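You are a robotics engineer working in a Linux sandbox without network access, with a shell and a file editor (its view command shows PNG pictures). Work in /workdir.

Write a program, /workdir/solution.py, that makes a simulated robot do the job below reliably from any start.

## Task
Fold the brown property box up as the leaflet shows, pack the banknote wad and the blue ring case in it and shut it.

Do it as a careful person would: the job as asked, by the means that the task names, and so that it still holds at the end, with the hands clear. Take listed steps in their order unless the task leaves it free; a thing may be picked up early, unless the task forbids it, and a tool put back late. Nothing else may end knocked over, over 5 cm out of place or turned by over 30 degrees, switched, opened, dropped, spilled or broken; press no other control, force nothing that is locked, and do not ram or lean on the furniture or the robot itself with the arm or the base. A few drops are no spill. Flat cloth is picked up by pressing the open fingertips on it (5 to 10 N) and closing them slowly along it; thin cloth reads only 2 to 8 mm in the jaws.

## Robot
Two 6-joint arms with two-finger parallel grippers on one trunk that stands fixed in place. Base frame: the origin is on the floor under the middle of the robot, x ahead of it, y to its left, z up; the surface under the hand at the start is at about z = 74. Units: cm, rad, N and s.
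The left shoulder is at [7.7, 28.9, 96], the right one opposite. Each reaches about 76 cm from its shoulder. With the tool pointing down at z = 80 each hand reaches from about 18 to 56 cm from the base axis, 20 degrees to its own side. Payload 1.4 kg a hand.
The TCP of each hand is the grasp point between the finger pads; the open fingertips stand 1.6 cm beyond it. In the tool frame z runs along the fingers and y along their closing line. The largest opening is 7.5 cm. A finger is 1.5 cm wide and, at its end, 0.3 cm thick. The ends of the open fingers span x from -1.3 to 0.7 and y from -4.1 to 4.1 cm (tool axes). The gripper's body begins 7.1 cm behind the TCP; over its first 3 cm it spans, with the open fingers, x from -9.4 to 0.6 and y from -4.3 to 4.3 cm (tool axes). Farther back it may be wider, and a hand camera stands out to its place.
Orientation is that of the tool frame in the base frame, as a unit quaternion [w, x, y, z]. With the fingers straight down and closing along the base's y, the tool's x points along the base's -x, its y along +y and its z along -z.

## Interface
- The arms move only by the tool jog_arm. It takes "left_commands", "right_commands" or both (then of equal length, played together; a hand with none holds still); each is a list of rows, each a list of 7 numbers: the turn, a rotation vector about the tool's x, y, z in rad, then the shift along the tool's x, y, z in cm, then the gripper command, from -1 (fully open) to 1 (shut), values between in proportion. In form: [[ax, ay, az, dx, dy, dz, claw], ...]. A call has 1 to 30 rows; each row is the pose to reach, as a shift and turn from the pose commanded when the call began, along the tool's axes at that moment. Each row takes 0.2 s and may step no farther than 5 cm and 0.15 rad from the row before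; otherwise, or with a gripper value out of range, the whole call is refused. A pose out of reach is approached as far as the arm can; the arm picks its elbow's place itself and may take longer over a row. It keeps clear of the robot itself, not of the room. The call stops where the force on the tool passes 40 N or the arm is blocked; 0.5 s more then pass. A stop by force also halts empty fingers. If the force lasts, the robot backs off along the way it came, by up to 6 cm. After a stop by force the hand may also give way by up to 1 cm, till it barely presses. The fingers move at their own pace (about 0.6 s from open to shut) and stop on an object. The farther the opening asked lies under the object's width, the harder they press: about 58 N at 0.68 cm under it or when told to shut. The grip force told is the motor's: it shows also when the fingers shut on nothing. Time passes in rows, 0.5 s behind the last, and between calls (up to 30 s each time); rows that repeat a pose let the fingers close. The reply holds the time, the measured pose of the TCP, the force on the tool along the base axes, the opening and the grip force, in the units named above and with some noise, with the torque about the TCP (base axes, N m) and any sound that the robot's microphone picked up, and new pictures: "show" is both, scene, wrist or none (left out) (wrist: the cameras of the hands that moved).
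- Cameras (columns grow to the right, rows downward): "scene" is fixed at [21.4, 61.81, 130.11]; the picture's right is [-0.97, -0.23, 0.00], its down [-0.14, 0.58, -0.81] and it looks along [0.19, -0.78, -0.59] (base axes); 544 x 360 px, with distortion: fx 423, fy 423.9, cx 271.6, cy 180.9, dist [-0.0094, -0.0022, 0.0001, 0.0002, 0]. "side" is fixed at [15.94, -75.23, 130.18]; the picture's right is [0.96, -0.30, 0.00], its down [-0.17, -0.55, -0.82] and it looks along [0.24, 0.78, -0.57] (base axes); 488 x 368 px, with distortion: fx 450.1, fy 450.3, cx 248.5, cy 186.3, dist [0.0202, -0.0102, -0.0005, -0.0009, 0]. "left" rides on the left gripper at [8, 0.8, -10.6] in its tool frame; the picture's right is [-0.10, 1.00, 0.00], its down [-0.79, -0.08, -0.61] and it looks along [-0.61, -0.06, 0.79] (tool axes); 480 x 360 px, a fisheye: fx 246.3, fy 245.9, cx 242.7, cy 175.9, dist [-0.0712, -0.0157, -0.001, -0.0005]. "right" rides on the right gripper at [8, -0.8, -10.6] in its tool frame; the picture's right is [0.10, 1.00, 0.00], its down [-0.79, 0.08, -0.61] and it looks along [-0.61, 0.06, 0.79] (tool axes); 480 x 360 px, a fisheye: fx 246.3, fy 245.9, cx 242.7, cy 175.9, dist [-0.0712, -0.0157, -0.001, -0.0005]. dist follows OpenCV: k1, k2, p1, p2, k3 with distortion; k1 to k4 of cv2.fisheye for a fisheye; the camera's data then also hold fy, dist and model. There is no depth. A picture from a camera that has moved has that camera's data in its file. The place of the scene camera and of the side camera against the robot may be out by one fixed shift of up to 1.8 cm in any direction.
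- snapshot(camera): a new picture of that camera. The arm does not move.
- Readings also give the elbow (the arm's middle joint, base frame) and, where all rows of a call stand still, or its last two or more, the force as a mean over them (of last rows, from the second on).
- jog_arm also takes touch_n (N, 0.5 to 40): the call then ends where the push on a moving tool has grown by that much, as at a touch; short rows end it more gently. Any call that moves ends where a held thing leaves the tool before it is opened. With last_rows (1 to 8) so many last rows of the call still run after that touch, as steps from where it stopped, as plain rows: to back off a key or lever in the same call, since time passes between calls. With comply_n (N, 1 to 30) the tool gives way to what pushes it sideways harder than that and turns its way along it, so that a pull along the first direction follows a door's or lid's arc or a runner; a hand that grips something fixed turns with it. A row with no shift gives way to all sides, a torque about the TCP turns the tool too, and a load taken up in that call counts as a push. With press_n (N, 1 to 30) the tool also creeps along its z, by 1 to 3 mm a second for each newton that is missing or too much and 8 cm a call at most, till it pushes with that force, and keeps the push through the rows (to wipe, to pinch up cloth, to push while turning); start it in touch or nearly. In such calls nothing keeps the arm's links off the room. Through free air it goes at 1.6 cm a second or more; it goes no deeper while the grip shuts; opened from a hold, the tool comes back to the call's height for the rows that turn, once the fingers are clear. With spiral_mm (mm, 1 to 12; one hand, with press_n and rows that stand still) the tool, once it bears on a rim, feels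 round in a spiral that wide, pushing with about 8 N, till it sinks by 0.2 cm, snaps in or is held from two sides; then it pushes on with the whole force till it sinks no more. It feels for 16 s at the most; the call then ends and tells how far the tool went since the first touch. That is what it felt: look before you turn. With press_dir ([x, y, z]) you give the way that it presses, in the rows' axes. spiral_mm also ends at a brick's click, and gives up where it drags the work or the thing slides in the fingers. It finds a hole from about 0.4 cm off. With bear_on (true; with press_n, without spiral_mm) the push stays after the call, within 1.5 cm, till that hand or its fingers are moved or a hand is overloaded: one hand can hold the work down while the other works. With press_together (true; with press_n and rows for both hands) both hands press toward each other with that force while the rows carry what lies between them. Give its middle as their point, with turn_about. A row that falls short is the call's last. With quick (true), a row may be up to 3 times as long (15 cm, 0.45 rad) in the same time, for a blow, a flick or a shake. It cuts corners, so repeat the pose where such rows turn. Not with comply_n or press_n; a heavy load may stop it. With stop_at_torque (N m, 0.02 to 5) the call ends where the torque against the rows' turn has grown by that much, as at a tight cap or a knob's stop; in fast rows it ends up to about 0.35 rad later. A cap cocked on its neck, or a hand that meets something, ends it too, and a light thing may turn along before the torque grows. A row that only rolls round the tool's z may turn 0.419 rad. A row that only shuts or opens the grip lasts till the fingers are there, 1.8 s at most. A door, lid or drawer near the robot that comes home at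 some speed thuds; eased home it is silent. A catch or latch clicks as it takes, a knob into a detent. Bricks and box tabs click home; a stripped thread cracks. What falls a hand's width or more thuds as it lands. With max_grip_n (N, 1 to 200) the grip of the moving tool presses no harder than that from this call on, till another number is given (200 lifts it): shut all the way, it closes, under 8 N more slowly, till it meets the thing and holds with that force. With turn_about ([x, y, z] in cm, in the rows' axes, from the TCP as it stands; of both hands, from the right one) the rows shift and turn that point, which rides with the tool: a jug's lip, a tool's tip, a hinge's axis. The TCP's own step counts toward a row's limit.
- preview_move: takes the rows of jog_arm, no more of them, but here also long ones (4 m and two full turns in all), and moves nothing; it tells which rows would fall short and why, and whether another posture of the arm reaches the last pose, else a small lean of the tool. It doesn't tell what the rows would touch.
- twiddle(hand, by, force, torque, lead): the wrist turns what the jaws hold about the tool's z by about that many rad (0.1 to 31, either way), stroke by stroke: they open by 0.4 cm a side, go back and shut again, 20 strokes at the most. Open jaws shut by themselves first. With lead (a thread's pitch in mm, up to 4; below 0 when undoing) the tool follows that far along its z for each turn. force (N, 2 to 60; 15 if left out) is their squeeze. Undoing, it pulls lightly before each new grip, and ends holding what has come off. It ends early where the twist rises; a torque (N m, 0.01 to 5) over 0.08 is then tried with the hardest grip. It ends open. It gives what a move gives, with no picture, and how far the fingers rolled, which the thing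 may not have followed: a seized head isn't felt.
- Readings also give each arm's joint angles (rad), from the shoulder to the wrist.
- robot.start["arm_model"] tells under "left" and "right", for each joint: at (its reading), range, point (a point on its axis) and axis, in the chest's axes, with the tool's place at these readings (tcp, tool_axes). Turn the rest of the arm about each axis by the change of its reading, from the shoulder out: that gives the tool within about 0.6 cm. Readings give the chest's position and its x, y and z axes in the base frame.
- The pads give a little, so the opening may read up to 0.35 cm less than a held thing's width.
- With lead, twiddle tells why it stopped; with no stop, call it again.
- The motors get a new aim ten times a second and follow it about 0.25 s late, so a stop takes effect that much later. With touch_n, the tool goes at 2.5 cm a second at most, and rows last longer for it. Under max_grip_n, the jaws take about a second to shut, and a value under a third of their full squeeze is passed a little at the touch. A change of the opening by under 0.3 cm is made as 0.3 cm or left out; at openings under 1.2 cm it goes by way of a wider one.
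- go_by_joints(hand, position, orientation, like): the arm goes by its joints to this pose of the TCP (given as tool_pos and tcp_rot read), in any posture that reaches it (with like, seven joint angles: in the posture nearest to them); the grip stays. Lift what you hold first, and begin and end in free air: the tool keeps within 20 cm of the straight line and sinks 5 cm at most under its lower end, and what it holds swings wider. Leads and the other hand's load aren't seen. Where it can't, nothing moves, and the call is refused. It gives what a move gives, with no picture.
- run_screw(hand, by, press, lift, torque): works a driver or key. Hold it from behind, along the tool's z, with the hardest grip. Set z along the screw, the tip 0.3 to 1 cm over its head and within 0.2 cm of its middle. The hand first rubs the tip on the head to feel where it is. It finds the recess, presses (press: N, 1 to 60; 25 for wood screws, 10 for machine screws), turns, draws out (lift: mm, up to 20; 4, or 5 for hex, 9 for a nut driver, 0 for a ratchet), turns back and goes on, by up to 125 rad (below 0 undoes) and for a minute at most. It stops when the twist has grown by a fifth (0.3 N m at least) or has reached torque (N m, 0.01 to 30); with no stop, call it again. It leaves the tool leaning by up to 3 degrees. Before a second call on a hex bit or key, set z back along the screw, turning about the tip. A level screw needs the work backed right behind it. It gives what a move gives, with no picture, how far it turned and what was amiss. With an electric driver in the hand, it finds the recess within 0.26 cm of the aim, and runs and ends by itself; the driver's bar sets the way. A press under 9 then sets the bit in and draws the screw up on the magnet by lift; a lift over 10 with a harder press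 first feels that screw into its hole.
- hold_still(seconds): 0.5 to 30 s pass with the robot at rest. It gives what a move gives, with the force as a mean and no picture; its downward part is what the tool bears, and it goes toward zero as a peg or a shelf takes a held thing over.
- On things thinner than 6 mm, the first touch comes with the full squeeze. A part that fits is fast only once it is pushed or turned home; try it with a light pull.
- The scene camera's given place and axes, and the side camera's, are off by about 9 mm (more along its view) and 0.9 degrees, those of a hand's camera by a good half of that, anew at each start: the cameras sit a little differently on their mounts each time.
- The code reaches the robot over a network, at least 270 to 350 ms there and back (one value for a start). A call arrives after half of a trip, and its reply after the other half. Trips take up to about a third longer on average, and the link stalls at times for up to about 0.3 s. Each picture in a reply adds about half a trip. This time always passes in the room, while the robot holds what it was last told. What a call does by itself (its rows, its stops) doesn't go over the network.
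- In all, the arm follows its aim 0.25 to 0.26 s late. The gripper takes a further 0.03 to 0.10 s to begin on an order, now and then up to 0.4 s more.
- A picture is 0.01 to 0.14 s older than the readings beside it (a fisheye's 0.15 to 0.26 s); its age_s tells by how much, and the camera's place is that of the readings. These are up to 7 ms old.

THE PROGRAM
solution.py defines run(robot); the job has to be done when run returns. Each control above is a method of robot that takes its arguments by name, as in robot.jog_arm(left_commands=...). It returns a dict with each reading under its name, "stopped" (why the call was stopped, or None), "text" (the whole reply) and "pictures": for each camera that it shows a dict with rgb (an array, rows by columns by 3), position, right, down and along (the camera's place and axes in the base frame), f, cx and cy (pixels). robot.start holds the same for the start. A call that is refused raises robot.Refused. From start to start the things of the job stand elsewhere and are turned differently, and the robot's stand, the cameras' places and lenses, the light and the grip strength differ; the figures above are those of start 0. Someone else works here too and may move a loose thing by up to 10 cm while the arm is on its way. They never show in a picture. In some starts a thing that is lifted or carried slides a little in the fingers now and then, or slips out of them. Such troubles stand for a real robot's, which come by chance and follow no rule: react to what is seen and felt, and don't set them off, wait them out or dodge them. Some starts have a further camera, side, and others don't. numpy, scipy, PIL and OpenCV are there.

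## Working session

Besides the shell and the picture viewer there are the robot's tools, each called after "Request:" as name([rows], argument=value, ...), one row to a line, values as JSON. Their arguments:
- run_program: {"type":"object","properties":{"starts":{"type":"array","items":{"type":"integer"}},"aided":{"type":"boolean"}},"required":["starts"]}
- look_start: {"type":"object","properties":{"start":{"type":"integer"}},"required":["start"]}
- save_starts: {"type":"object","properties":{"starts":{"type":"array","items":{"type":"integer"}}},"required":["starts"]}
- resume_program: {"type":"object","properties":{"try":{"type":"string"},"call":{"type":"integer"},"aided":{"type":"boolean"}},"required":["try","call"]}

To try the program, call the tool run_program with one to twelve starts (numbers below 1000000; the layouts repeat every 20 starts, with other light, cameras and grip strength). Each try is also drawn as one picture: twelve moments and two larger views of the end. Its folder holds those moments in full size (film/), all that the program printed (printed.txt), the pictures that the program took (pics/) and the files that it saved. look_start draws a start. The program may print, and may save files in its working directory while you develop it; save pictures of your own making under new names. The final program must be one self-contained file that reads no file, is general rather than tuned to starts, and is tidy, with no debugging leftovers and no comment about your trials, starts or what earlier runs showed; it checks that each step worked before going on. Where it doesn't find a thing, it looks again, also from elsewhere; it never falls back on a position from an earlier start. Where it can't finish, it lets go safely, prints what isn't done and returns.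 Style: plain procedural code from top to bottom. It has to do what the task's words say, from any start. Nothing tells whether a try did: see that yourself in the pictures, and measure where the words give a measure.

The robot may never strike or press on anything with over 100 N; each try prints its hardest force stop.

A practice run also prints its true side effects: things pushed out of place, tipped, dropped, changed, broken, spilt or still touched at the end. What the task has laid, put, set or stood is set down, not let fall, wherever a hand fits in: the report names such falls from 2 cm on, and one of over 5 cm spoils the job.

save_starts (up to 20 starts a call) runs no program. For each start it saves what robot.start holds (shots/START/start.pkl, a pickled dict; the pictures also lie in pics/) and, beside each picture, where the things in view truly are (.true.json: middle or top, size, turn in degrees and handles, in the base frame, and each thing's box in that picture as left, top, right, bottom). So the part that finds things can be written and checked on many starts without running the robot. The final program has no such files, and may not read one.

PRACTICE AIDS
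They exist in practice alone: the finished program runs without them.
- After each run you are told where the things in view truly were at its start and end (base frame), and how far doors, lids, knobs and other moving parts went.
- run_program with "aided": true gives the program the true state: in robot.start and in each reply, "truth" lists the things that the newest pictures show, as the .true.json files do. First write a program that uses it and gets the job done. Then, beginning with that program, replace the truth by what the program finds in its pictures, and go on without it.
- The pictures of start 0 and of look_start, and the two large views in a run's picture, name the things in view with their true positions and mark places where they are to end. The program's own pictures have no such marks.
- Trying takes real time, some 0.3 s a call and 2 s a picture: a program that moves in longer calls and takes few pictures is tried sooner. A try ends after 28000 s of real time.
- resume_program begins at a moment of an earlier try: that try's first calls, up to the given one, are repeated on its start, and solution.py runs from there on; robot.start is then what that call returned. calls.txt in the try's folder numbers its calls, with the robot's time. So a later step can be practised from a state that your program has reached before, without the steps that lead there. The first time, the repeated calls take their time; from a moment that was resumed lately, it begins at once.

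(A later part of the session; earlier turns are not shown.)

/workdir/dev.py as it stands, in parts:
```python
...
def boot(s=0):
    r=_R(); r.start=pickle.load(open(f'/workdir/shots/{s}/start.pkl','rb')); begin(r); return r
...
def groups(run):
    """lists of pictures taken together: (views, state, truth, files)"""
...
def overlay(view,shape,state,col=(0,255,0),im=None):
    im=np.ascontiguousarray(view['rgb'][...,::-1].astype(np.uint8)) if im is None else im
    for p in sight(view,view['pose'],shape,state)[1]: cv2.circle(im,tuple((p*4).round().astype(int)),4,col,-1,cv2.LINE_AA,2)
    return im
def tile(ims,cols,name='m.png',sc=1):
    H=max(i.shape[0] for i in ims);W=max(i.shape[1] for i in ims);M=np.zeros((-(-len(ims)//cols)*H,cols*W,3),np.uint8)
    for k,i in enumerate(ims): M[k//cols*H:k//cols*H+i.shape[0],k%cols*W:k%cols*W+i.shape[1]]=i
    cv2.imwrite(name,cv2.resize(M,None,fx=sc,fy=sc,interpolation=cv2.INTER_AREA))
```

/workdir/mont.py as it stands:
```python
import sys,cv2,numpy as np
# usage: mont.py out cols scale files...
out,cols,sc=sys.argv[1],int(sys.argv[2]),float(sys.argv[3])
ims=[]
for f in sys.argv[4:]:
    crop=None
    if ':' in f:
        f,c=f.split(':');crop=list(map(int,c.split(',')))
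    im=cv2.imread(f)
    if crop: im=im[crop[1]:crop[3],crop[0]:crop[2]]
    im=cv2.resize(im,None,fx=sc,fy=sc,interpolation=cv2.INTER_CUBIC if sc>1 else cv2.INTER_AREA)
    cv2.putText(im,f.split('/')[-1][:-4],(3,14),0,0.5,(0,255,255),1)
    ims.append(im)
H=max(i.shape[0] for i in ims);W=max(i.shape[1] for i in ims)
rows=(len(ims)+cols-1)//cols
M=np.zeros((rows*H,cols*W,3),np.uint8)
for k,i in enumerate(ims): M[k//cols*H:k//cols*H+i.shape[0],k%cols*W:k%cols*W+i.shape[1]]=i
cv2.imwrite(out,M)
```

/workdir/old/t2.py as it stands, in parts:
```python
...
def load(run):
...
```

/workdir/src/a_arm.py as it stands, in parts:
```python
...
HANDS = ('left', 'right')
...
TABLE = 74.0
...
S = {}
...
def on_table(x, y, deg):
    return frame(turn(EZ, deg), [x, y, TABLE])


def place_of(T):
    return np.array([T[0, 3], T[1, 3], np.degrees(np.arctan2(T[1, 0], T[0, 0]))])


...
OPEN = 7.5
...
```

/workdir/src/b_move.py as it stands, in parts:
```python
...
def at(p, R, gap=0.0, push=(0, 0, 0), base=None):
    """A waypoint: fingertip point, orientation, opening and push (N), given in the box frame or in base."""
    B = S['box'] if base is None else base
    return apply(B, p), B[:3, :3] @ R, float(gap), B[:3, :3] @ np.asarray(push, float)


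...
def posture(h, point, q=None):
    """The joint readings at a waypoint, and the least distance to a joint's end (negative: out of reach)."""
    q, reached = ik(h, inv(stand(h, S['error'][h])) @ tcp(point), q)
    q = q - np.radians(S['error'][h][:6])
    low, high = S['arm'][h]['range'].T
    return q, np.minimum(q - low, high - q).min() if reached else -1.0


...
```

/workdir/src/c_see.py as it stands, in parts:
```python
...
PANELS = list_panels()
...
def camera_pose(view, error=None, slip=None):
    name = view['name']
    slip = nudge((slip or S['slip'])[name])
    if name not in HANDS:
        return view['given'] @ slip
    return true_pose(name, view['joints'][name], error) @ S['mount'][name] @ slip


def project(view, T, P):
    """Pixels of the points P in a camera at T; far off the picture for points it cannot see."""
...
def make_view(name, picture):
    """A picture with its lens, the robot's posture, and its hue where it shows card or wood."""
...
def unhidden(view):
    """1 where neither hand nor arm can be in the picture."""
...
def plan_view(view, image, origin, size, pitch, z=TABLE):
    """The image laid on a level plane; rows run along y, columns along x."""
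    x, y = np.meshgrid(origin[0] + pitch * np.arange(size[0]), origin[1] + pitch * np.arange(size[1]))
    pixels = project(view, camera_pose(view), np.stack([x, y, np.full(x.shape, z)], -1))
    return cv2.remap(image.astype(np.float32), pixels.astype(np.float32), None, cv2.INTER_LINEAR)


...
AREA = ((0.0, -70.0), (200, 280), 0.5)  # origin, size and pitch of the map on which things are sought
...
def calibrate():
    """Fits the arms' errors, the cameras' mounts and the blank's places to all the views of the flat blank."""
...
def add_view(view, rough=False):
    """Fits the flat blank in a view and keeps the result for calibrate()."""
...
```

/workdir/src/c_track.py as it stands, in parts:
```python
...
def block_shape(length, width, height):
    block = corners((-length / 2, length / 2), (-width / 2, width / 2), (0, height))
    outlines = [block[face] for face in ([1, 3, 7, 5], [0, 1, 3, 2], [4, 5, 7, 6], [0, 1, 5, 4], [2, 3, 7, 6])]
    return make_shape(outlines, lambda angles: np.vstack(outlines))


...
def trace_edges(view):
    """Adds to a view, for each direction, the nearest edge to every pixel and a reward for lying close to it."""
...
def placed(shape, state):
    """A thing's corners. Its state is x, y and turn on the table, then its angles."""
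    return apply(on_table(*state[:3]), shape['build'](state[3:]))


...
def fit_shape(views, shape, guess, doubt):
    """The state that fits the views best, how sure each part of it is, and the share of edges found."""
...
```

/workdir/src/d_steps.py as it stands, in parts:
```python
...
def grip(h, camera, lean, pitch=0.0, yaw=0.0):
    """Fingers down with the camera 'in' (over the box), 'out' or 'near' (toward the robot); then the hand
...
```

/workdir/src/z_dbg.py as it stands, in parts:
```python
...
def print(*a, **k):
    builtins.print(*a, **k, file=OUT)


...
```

View /workdir/m.png

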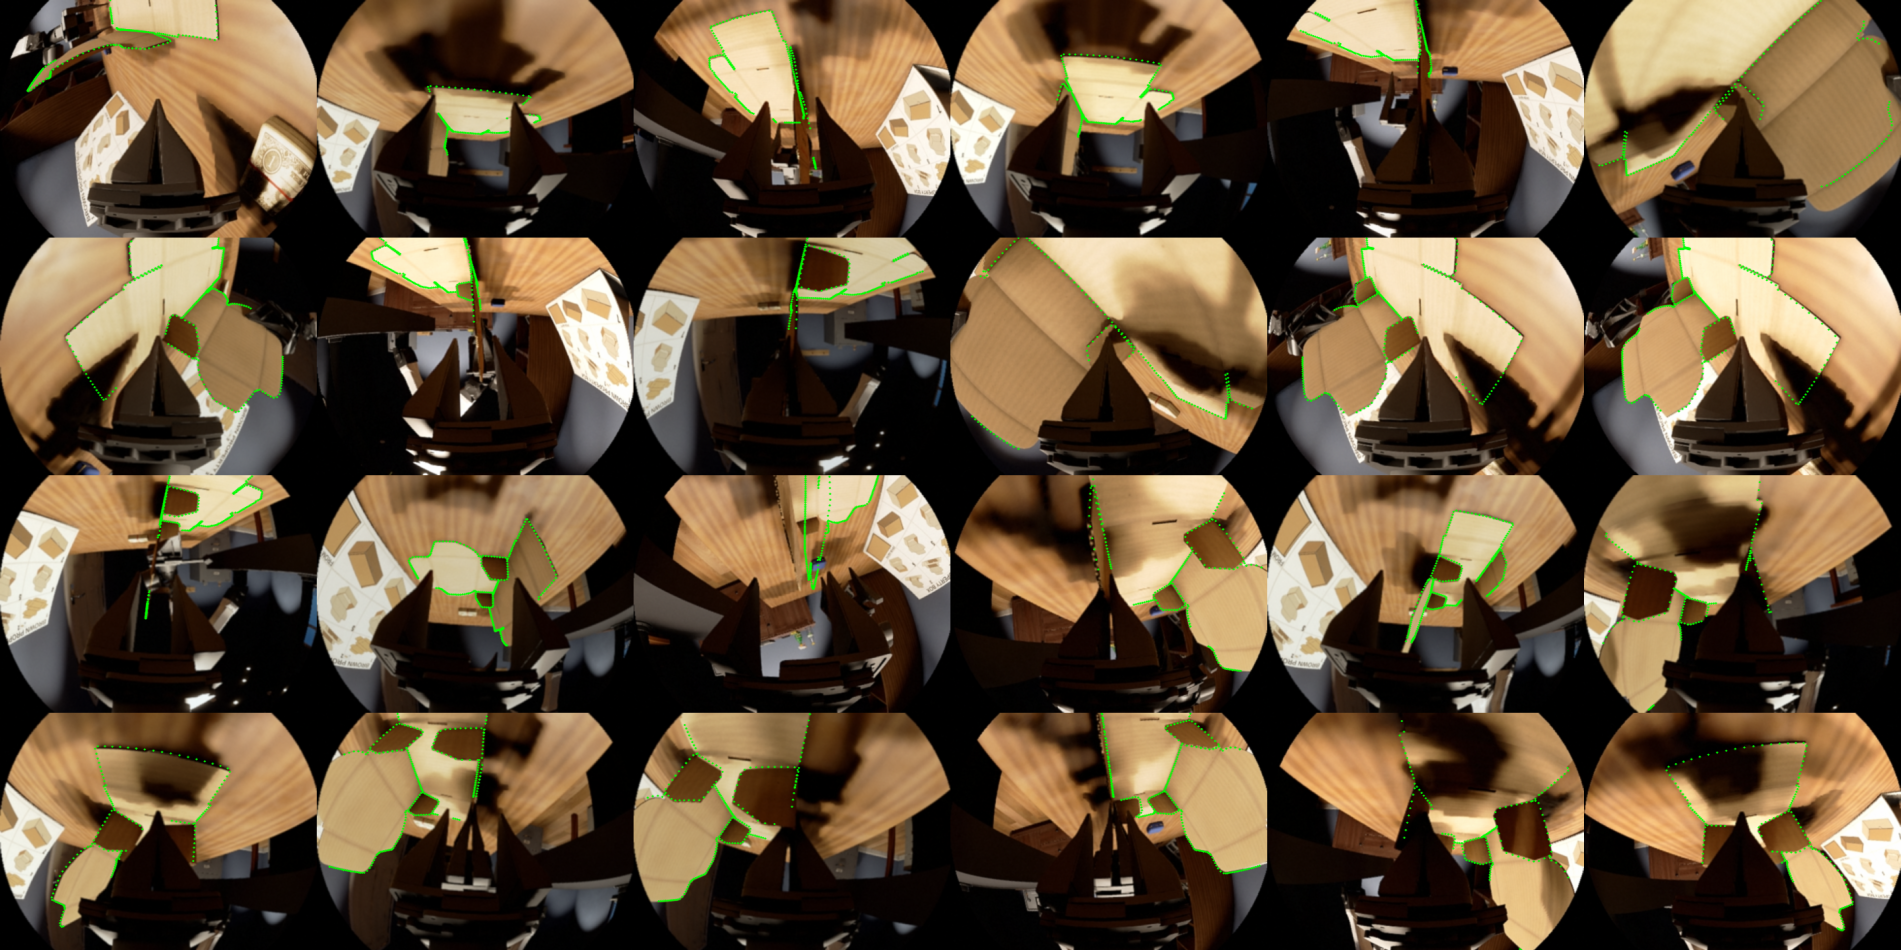

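```bash
cd /workdir && ls shots/0 shots/0/pics && python3 mont.py m.png 4 0.85 $(for s in 0 5 15 7; do for c in scene side left right; do ls shots/$s/pics/*_$c.png; done; done) && python3 - <<'E'
import json,glob
for s in range(20):
    T={}
    for f in glob.glob(f'/workdir/shots/{s}/pics/*.true.json'):
        j=json.load(open(f)); j=j if isinstance(j,list) else j.get('things',j)
        for t in j:
            if 'moves' not in t: T[t['name']]=t
    print(s,' | '.join(f"{n[:9]} {t.get('centre',t.get('top'))[:2]} {t.get('yaw')}" for n,t in sorted(T.items())))
print({n:t['size'] for n,t in T.items()})
E
```

```text
shots/0:
pics
start.pkl

shots/0/pics:
000_left.json
000_left.png
000_left.true.json
000_right.json
000_right.png
000_right.true.json
000_scene.json
000_scene.png
000_scene.true.json
000_side.json
000_side.png
000_side.true.json
0 banknote  [39.2, 22.2] 134.0 | blue ring [37.3, -38.3] 83.0 | brown pro [30.4, -4.3] -96.0 | brown pro [30.8, -4.4] -96.0
1 banknote  [44.1, 24.2] -63.0 | blue ring [49.2, -31.3] 62.0 | brown pro [38.3, 1.5] -107.0 | brown pro [38.7, 1.4] -107.0
2 banknote  [58.1, 13.2] 170.0 | blue ring [55.9, -44.2] 71.0 | brown pro [42.1, -11.2] -115.0 | brown pro [42.5, -11.4] -115.0
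3 banknote  [36.7, 18.0] 76.0 | blue ring [39.6, -41.8] 79.0 | brown pro [27.3, -19.1] -101.0 | brown pro [27.7, -19.1] -101.0
4 banknote  [47.5, 13.0] -69.0 | blue ring [45.3, -44.3] 65.0 | brown pro [36.6, -11.7] -53.0 | brown pro [36.9, -11.5] -53.0
5 banknote  [33.9, 26.9] 117.0 | blue ring [41.0, -33.2] 86.0 | brown pro [26.4, 2.1] -51.0 | brown pro [26.7, 2.3] -51.0
6 banknote  [45.6, 31.3] -92.0 | blue ring [44.6, -25.8] 112.0 | brown pro [31.5, -1.3] -116.0 | brown pro [31.8, -1.5] -116.0
7 banknote  [53.9, 34.6] 147.0 | blue ring [56.7, -23.6] 117.0 | brown pro [49.2, 9.6] -112.0 | brown pro [49.6, 9.4] -112.0
8 banknote  [48.6, 21.7] -58.0 | blue ring [55.2, -30.7] 66.0 | brown pro [48.0, -9.7] -95.0 | brown pro [48.4, -9.7] -95.0
9 banknote  [43.9, 34.0] -23.0 | blue ring [50.2, -18.7] 117.0 | brown pro [38.4, 13.7] -89.0 | brown pro [38.8, 13.7] -89.0
10 banknote  [50.8, 20.9] 100.0 | blue ring [49.7, -38.1] 87.0 | brown pro [40.6, -7.8] -108.0 | brown pro [41.0, -7.9] -108.0
11 banknote  [52.8, 23.2] -58.0 | blue ring [45.7, -34.1] 108.0 | brown pro [37.8, -10.2] -91.0 | brown pro [38.2, -10.2] -91.0
12 banknote  [36.2, 35.5] 19.0 | blue ring [40.3, -24.3] 68.0 | brown pro [27.4, 13.1] -84.0 | brown pro [27.8, 13.1] -84.0
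13 banknote  [44.8, 27.8] 92.0 | blue ring [43.9, -28.7] 85.0 | brown pro [31.1, -2.1] -105.0 | brown pro [31.5, -2.2] -105.0
14 banknote  [47.6, 11.7] -167.0 | blue ring [43.6, -44.7] 83.0 | brown pro [35.3, -14.9] -109.0 | brown pro [35.6, -15.1] -109.0
15 banknote  [37.9, 12.3] 8.0 | blue ring [36.9, -39.9] 98.0 | brown pro [31.6, -12.9] -61.0 | brown pro [31.9, -12.7] -61.0
16 banknote  [58.0, 23.6] 155.0 | blue ring [58.9, -32.4] 85.0 | brown pro [49.6, -8.9] -58.0 | brown pro [50.0, -8.7] -58.0
17 banknote  [52.8, 17.3] -48.0 | blue ring [55.4, -43.8] 79.0 | brown pro [41.9, -18.0] -112.0 | brown pro [42.3, -18.2] -112.0
18 banknote  [46.9, 32.8] -123.0 | blue ring [42.0, -26.6] 114.0 | brown pro [33.1, -3.2] -58.0 | brown pro [33.5, -3.0] -58.0
19 banknote  [46.7, 34.5] -122.0 | blue ring [39.9, -29.4] 78.0 | brown pro [33.8, 8.6] -126.0 | brown pro [34.1, 8.4] -126.0
{'brown property box': [17.1, 9.7, 0.2], 'banknote wad': [5.2, 6.6, 1.8], 'brown property box inside': [13.2, 7.1], 'blue ring case': [4.6, 4.6, 2.4]}
```

View /workdir/m.png

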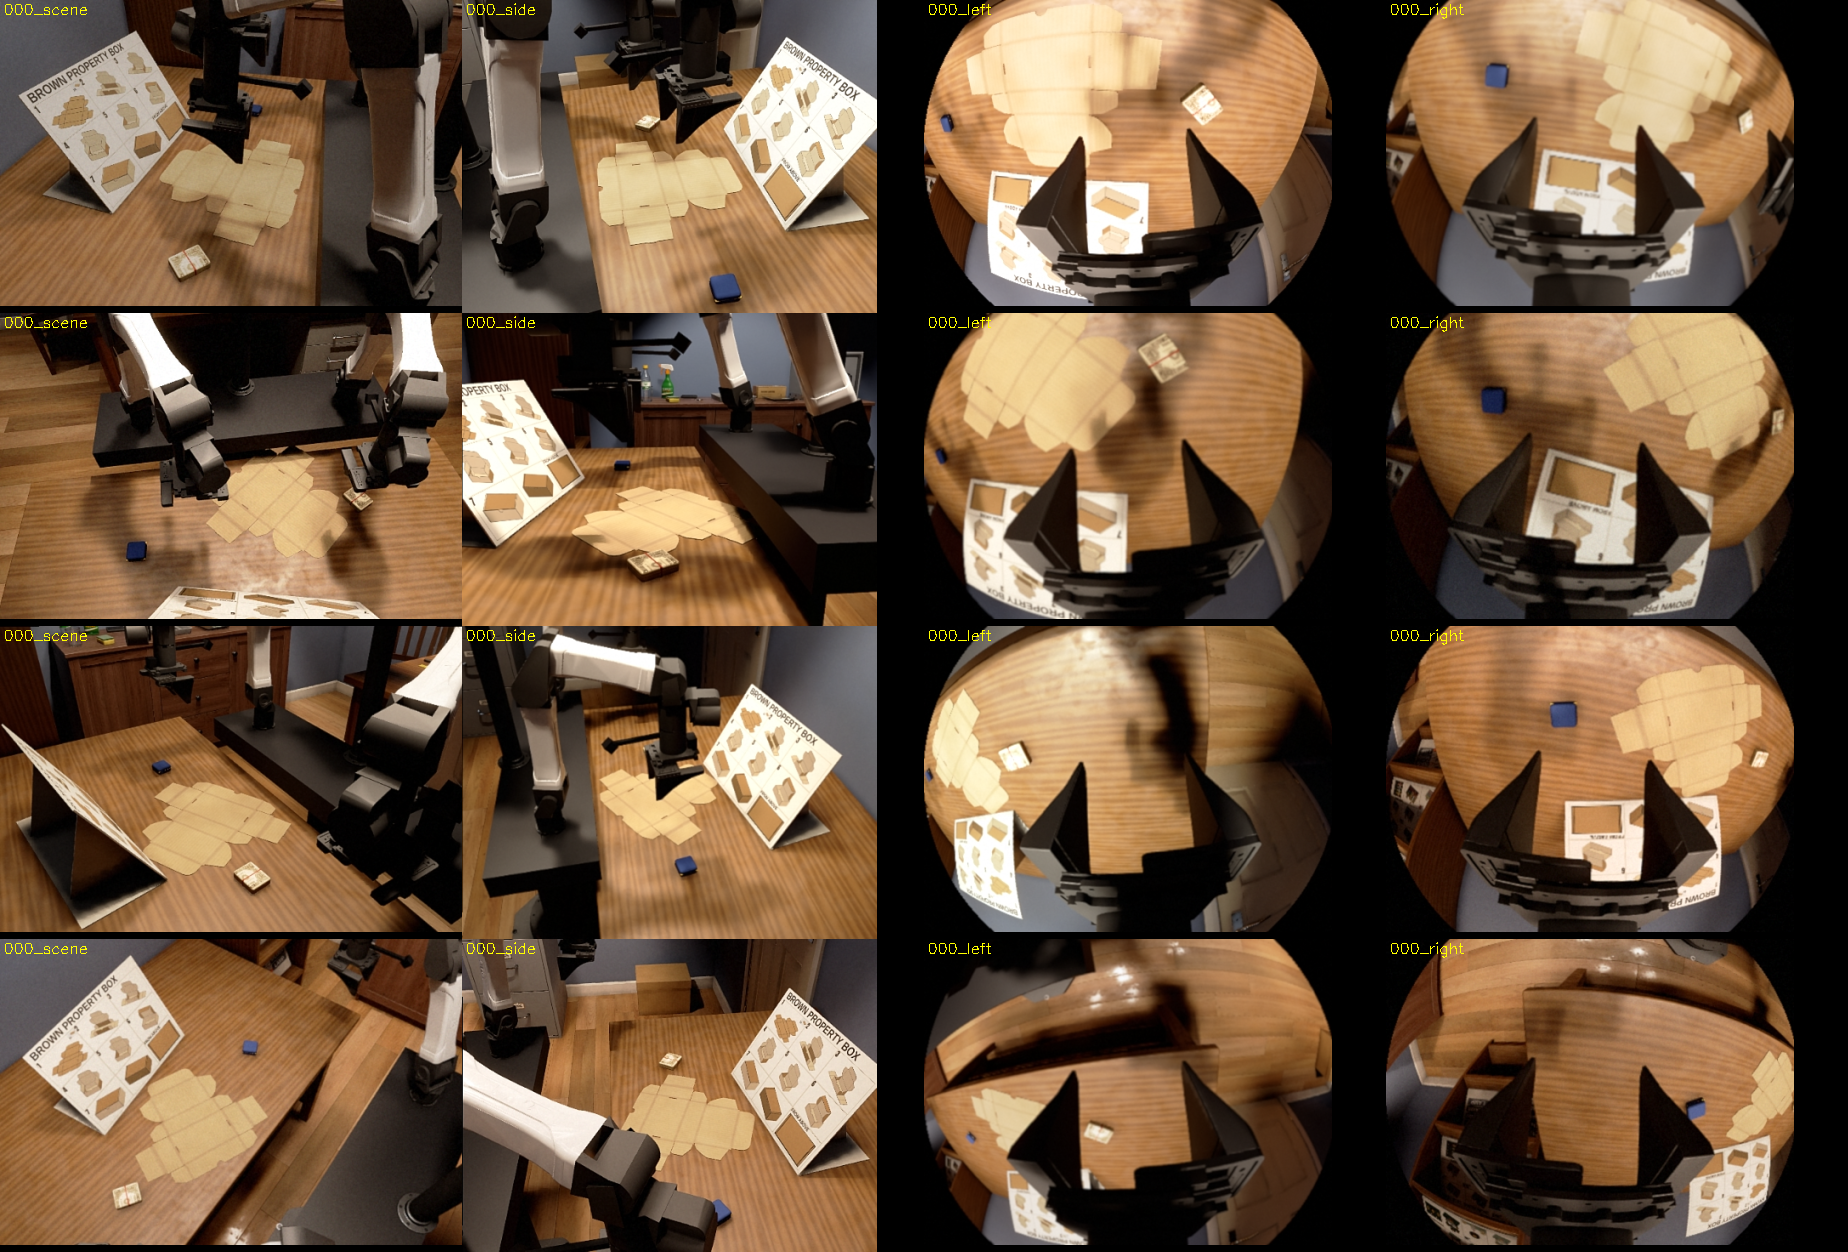

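```bash
cd /workdir && cat > src/c_u_items.py <<'E'
# ---------------------------------------------------------------- the things to pack, and the leaflet

ITEMS = {'banknote wad': (5.2, 6.6, 1.8), 'ring case': (4.6, 4.6, 2.4)}
SHAPES = {name: block_shape(*size) for name, size in ITEMS.items()}


def beside_box(view):
    """1 where the picture shows neither the robot nor the box."""
    mask = unhidden(view)
    pixels = project(view, camera_pose(view), placed(BOX, box_state()))
    for face in BOX['faces']:
        cv2.fillConvexPoly(mask, pixels[face].round().astype(np.int32), 0)
    return mask


def box_state():
    return np.r_[place_of(S['box']), [S['fold'][name] for name in PANELS]]


def map_points(mask):
    (x0, y0), _, pitch = AREA
    return np.argwhere(mask)[:, ::-1] * pitch + [x0, y0]


def pale(view):
    red, green, blue = np.moveaxis(view['rgb'], -1, 0)
    return (green > 0.8 * red) & (blue < 1.02 * red) & (green > 0.8 * np.median(green[view['warm'] > 0]))


def patches(views, name):
    """Places where a patch of the item's colour and size lies on the wood, the likeliest first."""
    votes = np.zeros((3,) + AREA[1][::-1], np.float32)
    for view in views:
        red, green, blue = np.moveaxis(view['rgb'], -1, 0)
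        coloured = (blue > 1.4 * red + 8) if name == 'ring case' else pale(view)
        free = beside_box(view)
        votes += [plan_view(view, image * free, *AREA, TABLE + ITEMS[name][2]) for image in (coloured, view['warm'] * ~coloured, 1)]
    radius = AREA[2] * np.hypot(*np.mgrid[-15:16, -15:16])
    disc, ring = ([cv2.filter2D(vote, -1, kernel / kernel.sum()) for vote in votes] for kernel in (radius < 2.3, abs(radius - 6) < 1))
    score = disc[0] / (disc[2] + 0.3) * (ring[1] / (ring[2] + 0.1)) ** 2
    peaks = (score == cv2.dilate(score, np.ones((17, 17)))) & (score > 0.15)
    return map_points(peaks)[np.argsort(-score[peaks])][:3], np.sort(-score[peaks])


E
cat > t.py <<'E'
from dev import *
import dev,time
dev.note=lambda *a:None
ims=[]
for s in range(20):
    r=boot(s)
    T={}
    for f in dev._g.glob(f'/workdir/shots/{s}/pics/*.true.json'):
        for t in json.load(open(f)): T[t['name']]=t
    views=[make_view(n,p) for n,p in r.start['pictures'].items()]
    b=T['brown property box'];S['places']=[np.r_[b['centre'][:2],b['yaw']+90.]]
    n=[add_view(v,True) for v in views];calibrate()
    out=f'{s} {sum(n)}'
    tv=[trace_edges(v) for v in views]
    for name,tn in zip(ITEMS,('banknote wad','blue ring case')):
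        P,sc=patches(views,name);t=T[tn]
        out+=f' | {-sc[:3]} {P[0]-t["centre"][:2]}'
        t0=time.time();x,sd,q=fit_shape(tv,SHAPES[name],np.r_[P[0],0],np.array([.8,.8,90]))
        m=180 if name[0]=='b' else 90
        out+=f' fit {x[:2]-t["centre"][:2]} {(x[2]-t["yaw"]+m/2)%m-m/2:.0f} q{q:.2f} t{time.time()-t0:.1f}'
    print(out)
E
python3 t.py
```

```text
Traceback (most recent call last):
  File "/workdir/t.py", line 9, in <module>
    for t in json.load(open(f)): T[t['name']]=t
                                   ~^^^^^^^^
TypeError: string indices must be integers, not 'str'
```

```bash
cd /workdir && sed -i "s/for t in json.load(open(f)):/for t in json.load(open(f))['things']:/" t.py && python3 t.py
```

```text
0 4 | [0.86 0.38 0.35] [-0.2 -0.2] fit [0.14 0.16] 1 q0.94 t0.2 | [0.67] [0.2 0.8] fit [0.49 0.15] -2 q0.83 t0.2
1 2 | [0.63 0.5  0.48] [ 0.4 -1.2] fit [0.53 0.  ] 1 q0.72 t0.2 | [0.41] [-0.2  0.3] fit [0.05 0.16] -2 q0.65 t0.2
2 2 | [0.55 0.38 0.32] [ 0.9 -1.7] fit [ 0.59 -0.86] 1 q0.73 t0.2 | [0.3] [ 0.6 -0.8] fit [ 0.82 -0.97] 2 q0.67 t0.2
3 4 | [0.84 0.29 0.26] [ 0.8 -1. ] fit [-0.04 -0.88] -0 q0.94 t0.2 | [0.62] [-0.6 -0.7] fit [-0.53 -0.76] -1 q0.76 t0.2
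4 3 | [0.54 0.31 0.28] [-1.  -1.5] fit [-0.06 -1.25] 0 q0.93 t0.2 | [0.53] [-0.3 -0.7] fit [-0.54 -1.84] 0 q0.81 t0.1
5 4 | [0.69 0.35 0.35] [-0.4 -0.9] fit [ 0.15 -0.57] -1 q0.87 t0.2 | [0.58] [0.  0.7] fit [-0.13 -0.08] 9 q0.72 t0.2
6 4 | [0.69 0.46 0.43] [1.4 0.2] fit [0.69 0.17] 1 q0.87 t0.1 | [0.39] [-0.1 -0.2] fit [ 0.14 -0.17] -6 q0.79 t0.2
7 4 | [0.83 0.38 0.37] [-0.4  0.4] fit [-0.08  1.03] 0 q0.95 t0.2 | [0.38] [0.3 1.1] fit [0.5  1.19] 0 q0.79 t0.2
8 4 | [0.87 0.37 0.37] [ 0.4 -0.2] fit [0.23 0.  ] 0 q0.94 t0.2 | [0.43] [ 0.3 -0.8] fit [ 0.35 -0.63] 1 q0.90 t0.1
9 4 | [0.84 0.49 0.42] [0.1 0.5] fit [0.01 0.2 ] 1 q0.92 t0.2 | [0.35] [-0.7  1.2] fit [0.15 0.12] 8 q0.81 t0.1
10 4 | [0.83 0.43 0.41] [-0.3  0.1] fit [-0.01  0.13] -2 q0.92 t0.2 | [0.32] [-0.7  1.1] fit [-0.08 -0.15] 9 q0.81 t0.1
11 3 | [0.8  0.37 0.32] [-0.3  0.3] fit [-0.24  0.16] 2 q0.90 t0.2 | [0.41 0.24] [-0.2 -0.4] fit [-0.25 -0.02] -1 q0.68 t0.2
12 4 | [0.81 0.29 0.29] [0.3 0. ] fit [ 0.36 -0.47] 0 q0.94 t0.2 | [0.57] [ 0.2 -0.2] fit [ 0.31 -0.73] 0 q0.80 t0.2
13 3 | [0.67 0.37 0.29] [ 0.7 -0.8] fit [-0.12 -0.79] -1 q0.93 t0.2 | [0.48] [-0.4 -0.3] fit [ 0.08 -0.7 ] -7 q0.66 t0.2
14 4 | [0.86 0.4  0.4 ] [-0.6 -0.2] fit [-0.29  0.3 ] -0 q0.93 t0.2 | [0.6] [-0.6  0.2] fit [-0.27  0.23] 1 q0.84 t0.2
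15 4 | [0.73 0.43 0.34] [ 0.1 -0.8] fit [-0.32 -0.31] -0 q0.92 t0.2 | [0.53] [ 0.1 -0.1] fit [-0.1  -0.42] -5 q0.81 t0.2
16 3 | [0.81 0.34 0.34] [0.5 1.4] fit [0.25 1.  ] 2 q0.92 t0.2 | [0.29] [0.1 0.9] fit [0.56 0.75] 0 q0.81 t0.2
17 4 | [0.87 0.44 0.37] [ 0.2 -0.8] fit [ 0.57 -0.25] 0 q0.91 t0.2 | [0.43] [-0.4 -0.7] fit [-0.22 -0.85] 2 q0.86 t0.2
18 4 | [0.46 0.34 0.28] [-0.4  0.2] fit [0.99 0.53] -0 q0.94 t0.2 | [0.7] [0.5 1.1] fit [0.83 0.57] -4 q0.77 t0.2
19 4 | [0.81 0.37 0.32] [-0.7  1. ] fit [-0.09  0.59] 1 q0.94 t0.2 | [0.6] [-0.4  0.9] fit [-0.15  0.41] -0 q0.82 t0.2
```

```bash
cd /workdir && cat > t2.py <<'E'
from dev import *
import dev
G=groups('054');ims=[]
for vs,st,T,fs in G:
    if len(vs)!=1: continue
    S.update(st);v=trace_edges(vs[0]);name,tn=[('banknote wad','banknote wad'),('ring case','blue ring case')][v['name']=='right']
    if tn not in T: continue
    t=T[tn];g=np.r_[t['centre'][:2]+st['gauge'][:2],t['yaw']]
    x,sd,q=fit_shape([v],SHAPES[name],g,np.array([.8,.8,90]));print(fs[0][-14:],x-g,sd,q,t['centre'])
    ims+=[cv2.imread(fs[0]),overlay(v,SHAPES[name],x)]
tile(ims,4)
E
python3 t2.py
```

```text
s/346_left.png [ 0.28  0.06 -0.28] [0.13 0.11 1.  ] 0.7580645161290323 [44.9, 27.8, 74.9]
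s/352_left.png [  1.12   0.28 -89.66] [0.14 0.11 1.12] 0.5669291338582677 [37.1, 3.6, 81.2]
/361_right.png [-0.41 -0.06 -1.28] [0.14 0.11 1.88] 0.514018691588785 [43.9, -28.7, 75.2]
/367_right.png [ 0.21  1.4  -2.98] [0.15 0.11 1.63] 0.532258064516129 [37.1, -2.9, 81.5]
```

View /workdir/m.png

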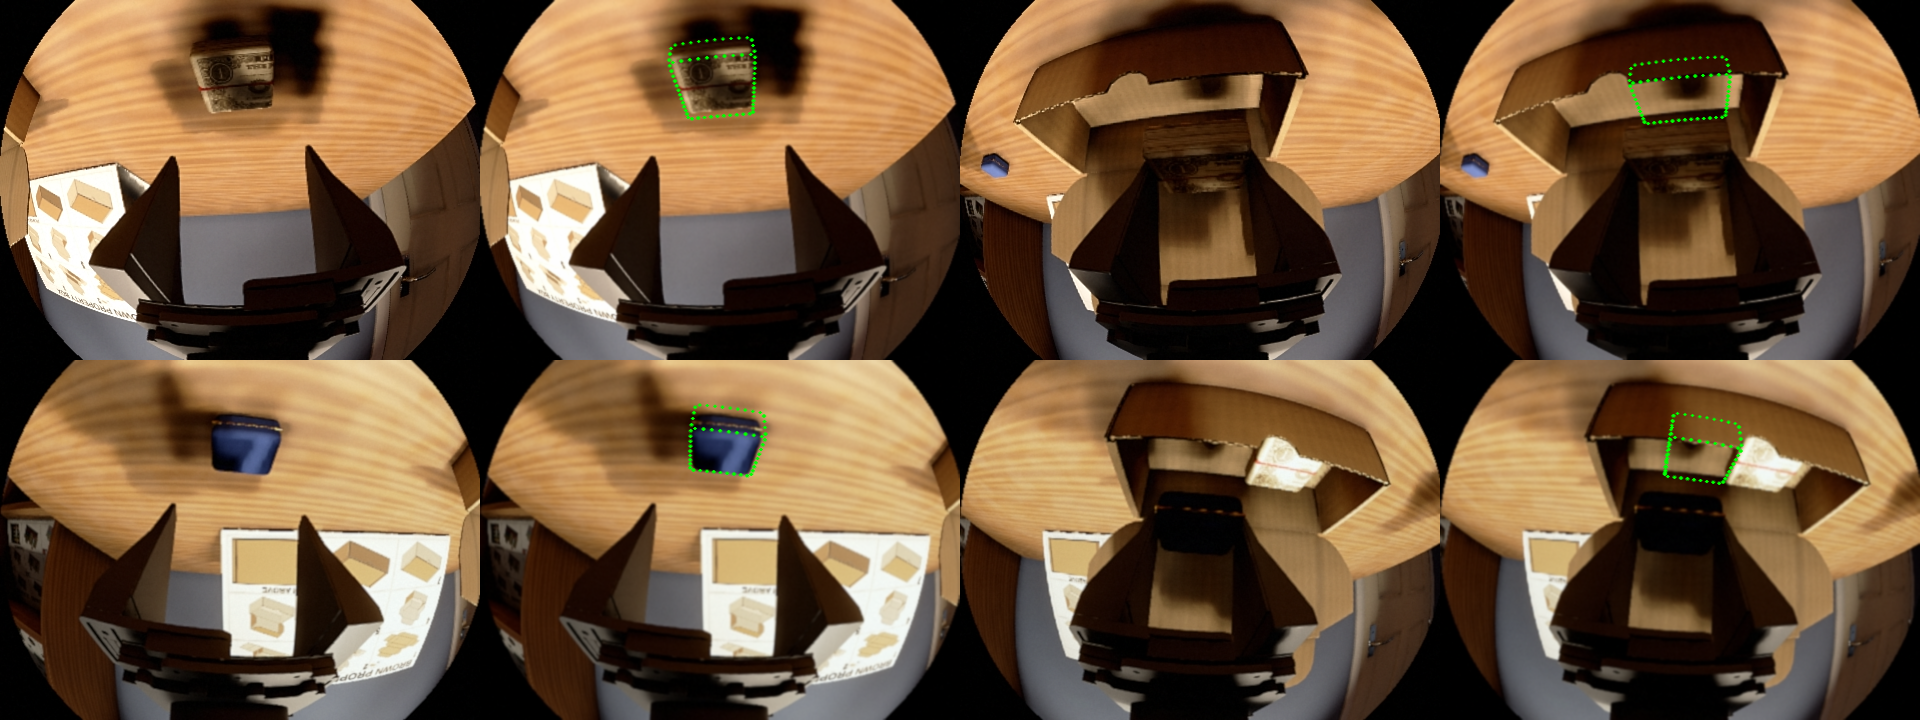

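```bash
cd /workdir && cat >> src/c_u_items.py <<'E'
def find_leaflet(views):
    """Points of the table that the leaflet stands on or hides: a large white area in the hands' pictures."""
    votes = np.zeros((2,) + AREA[1][::-1], np.float32)
    for view in views:
        free = beside_box(view)
        white = plan_view(view, pale(view) * (view['rgb'][..., 2] > 0.75 * view['rgb'][..., 0]) * free, *AREA, TABLE + 0.5) > 0.5
        sheet = np.zeros(white.shape, np.uint8)
        for outline in cv2.findContours(white.astype(np.uint8), cv2.RETR_EXTERNAL, cv2.CHAIN_APPROX_SIMPLE)[0]:
            if cv2.contourArea(outline) * AREA[2] ** 2 > 80:
                cv2.fillConvexPoly(sheet, cv2.convexHull(outline), 1)
        votes += [sheet, plan_view(view, view['warm'] * free, *AREA, TABLE + 0.5) * (1 - sheet)]
    return cv2.morphologyEx((votes[0] > votes[1]).astype(np.uint8), cv2.MORPH_OPEN, np.ones((9, 9)))


E
cat > t.py <<'E'
from dev import *
import dev,time
dev.note=lambda *a:None
ims=[]
for s in range(20):
    r=boot(s)
    T={}
    for f in dev._g.glob(f'/workdir/shots/{s}/pics/*.true.json'):
        for t in json.load(open(f))['things']: T[t['name']]=t
    views=[make_view(n,p) for n,p in r.start['pictures'].items()]
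    b=T['brown property box'];S['places']=[np.r_[b['centre'][:2],b['yaw']+90.]]
    n=[add_view(v,True) for v in views];calibrate()
    m=find_leaflet(views)
    w=[plan_view(v,unhidden(v),*AREA)[...,None] for v in views]
    im=(sum(plan_view(v,v['rgb'],*AREA)*k for v,k in zip(views,w))/(sum(w)+1e-3))[...,::-1].astype(np.uint8).copy()
    cv2.drawContours(im,cv2.findContours(m,cv2.RETR_LIST,cv2.CHAIN_APPROX_NONE)[0],-1,(0,255,0),1);cv2.putText(im,str(s),(2,15),0,.6,(0,255,255),2);ims.append(im)
    out=f'{s}'
    for h,tn in zip(HANDS,('banknote wad','blue ring case')):
        t=T[tn]
        for ks in ((0,180),(90,270)):
            best=max((min(posture(h,at([0,0,z],grip(h,'near',0,p),OPEN,base=on_table(*t['centre'][:2],t['yaw']+90+k)))[1] for z in (0.6,6)),p,(t['yaw']+90+k+180)%360-180) for k in ks for p in (-20,0,15,33,45))
            out+=' | %.2f p%d y%d'%best
    print(out)
tile(ims,10,sc=.95)
print(S['arm']['left']['range'].T)
E
python3 t.py
```

```text
0 | 0.91 p15 y44 | 0.97 p15 y-46 | 0.83 p15 y-7 | 0.73 p-20 y83
1 | 0.96 p15 y27 | 0.98 p33 y-63 | 1.01 p33 y-28 | 0.87 p33 y62
2 | -1.00 p45 y80 | 1.21 p45 y-10 | 1.23 p33 y-19 | 0.20 p0 y-109
3 | 0.88 p15 y-14 | 0.73 p0 y-104 | 1.00 p15 y-11 | 0.71 p0 y-101
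4 | 1.11 p33 y21 | 1.09 p33 y-69 | 0.94 p15 y-25 | 0.65 p-20 y-115
5 | 0.86 p0 y27 | 0.81 p0 y-63 | 0.98 p15 y-4 | 0.73 p-20 y86
6 | 0.99 p15 y-2 | 0.66 p-20 y-92 | 0.98 p15 y22 | 0.75 p15 y-68
7 | 1.06 p33 y57 | 1.13 p33 y-33 | 1.19 p45 y27 | 0.68 p45 y-63
8 | 1.09 p33 y32 | 1.05 p33 y-58 | 1.26 p33 y-24 | 0.80 p45 y66
9 | 0.90 p33 y67 | 0.95 p15 y-23 | 1.12 p33 y27 | 0.58 p33 y-63
10 | 1.11 p33 y10 | 0.76 p33 y-80 | 1.05 p33 y-3 | 0.56 p-20 y87
11 | 1.14 p33 y32 | 1.04 p33 y-58 | 0.99 p15 y18 | 0.82 p15 y-72
12 | 0.73 p0 y-71 | 0.80 p15 y19 | 0.97 p15 y-22 | 0.93 p15 y68
13 | 1.08 p15 y2 | 0.71 p0 y-88 | 1.00 p15 y-5 | 0.68 p0 y85
14 | 1.08 p33 y-77 | 1.13 p33 y13 | 1.00 p15 y-7 | 0.72 p15 y-97
15 | 0.99 p15 y-82 | 1.04 p15 y8 | 0.89 p15 y8 | 0.89 p15 y-82
16 | 0.57 p45 y65 | 1.22 p45 y-25 | 1.22 p45 y-5 | -1.00 p45 y85
17 | 0.83 p45 y42 | 1.14 p33 y-48 | 1.27 p33 y-11 | 0.40 p15 y-101
18 | 0.94 p33 y-33 | 1.05 p33 y57 | 0.97 p15 y24 | 0.78 p15 y-66
19 | 0.99 p15 y-32 | 1.04 p33 y58 | 0.86 p15 y-12 | 0.80 p0 y78
[[-2.58 -1.54  0.03 -1.54  0.03 -2.06]
 [ 3.02  2.06  3.05  1.54  3.11  2.06]]
```

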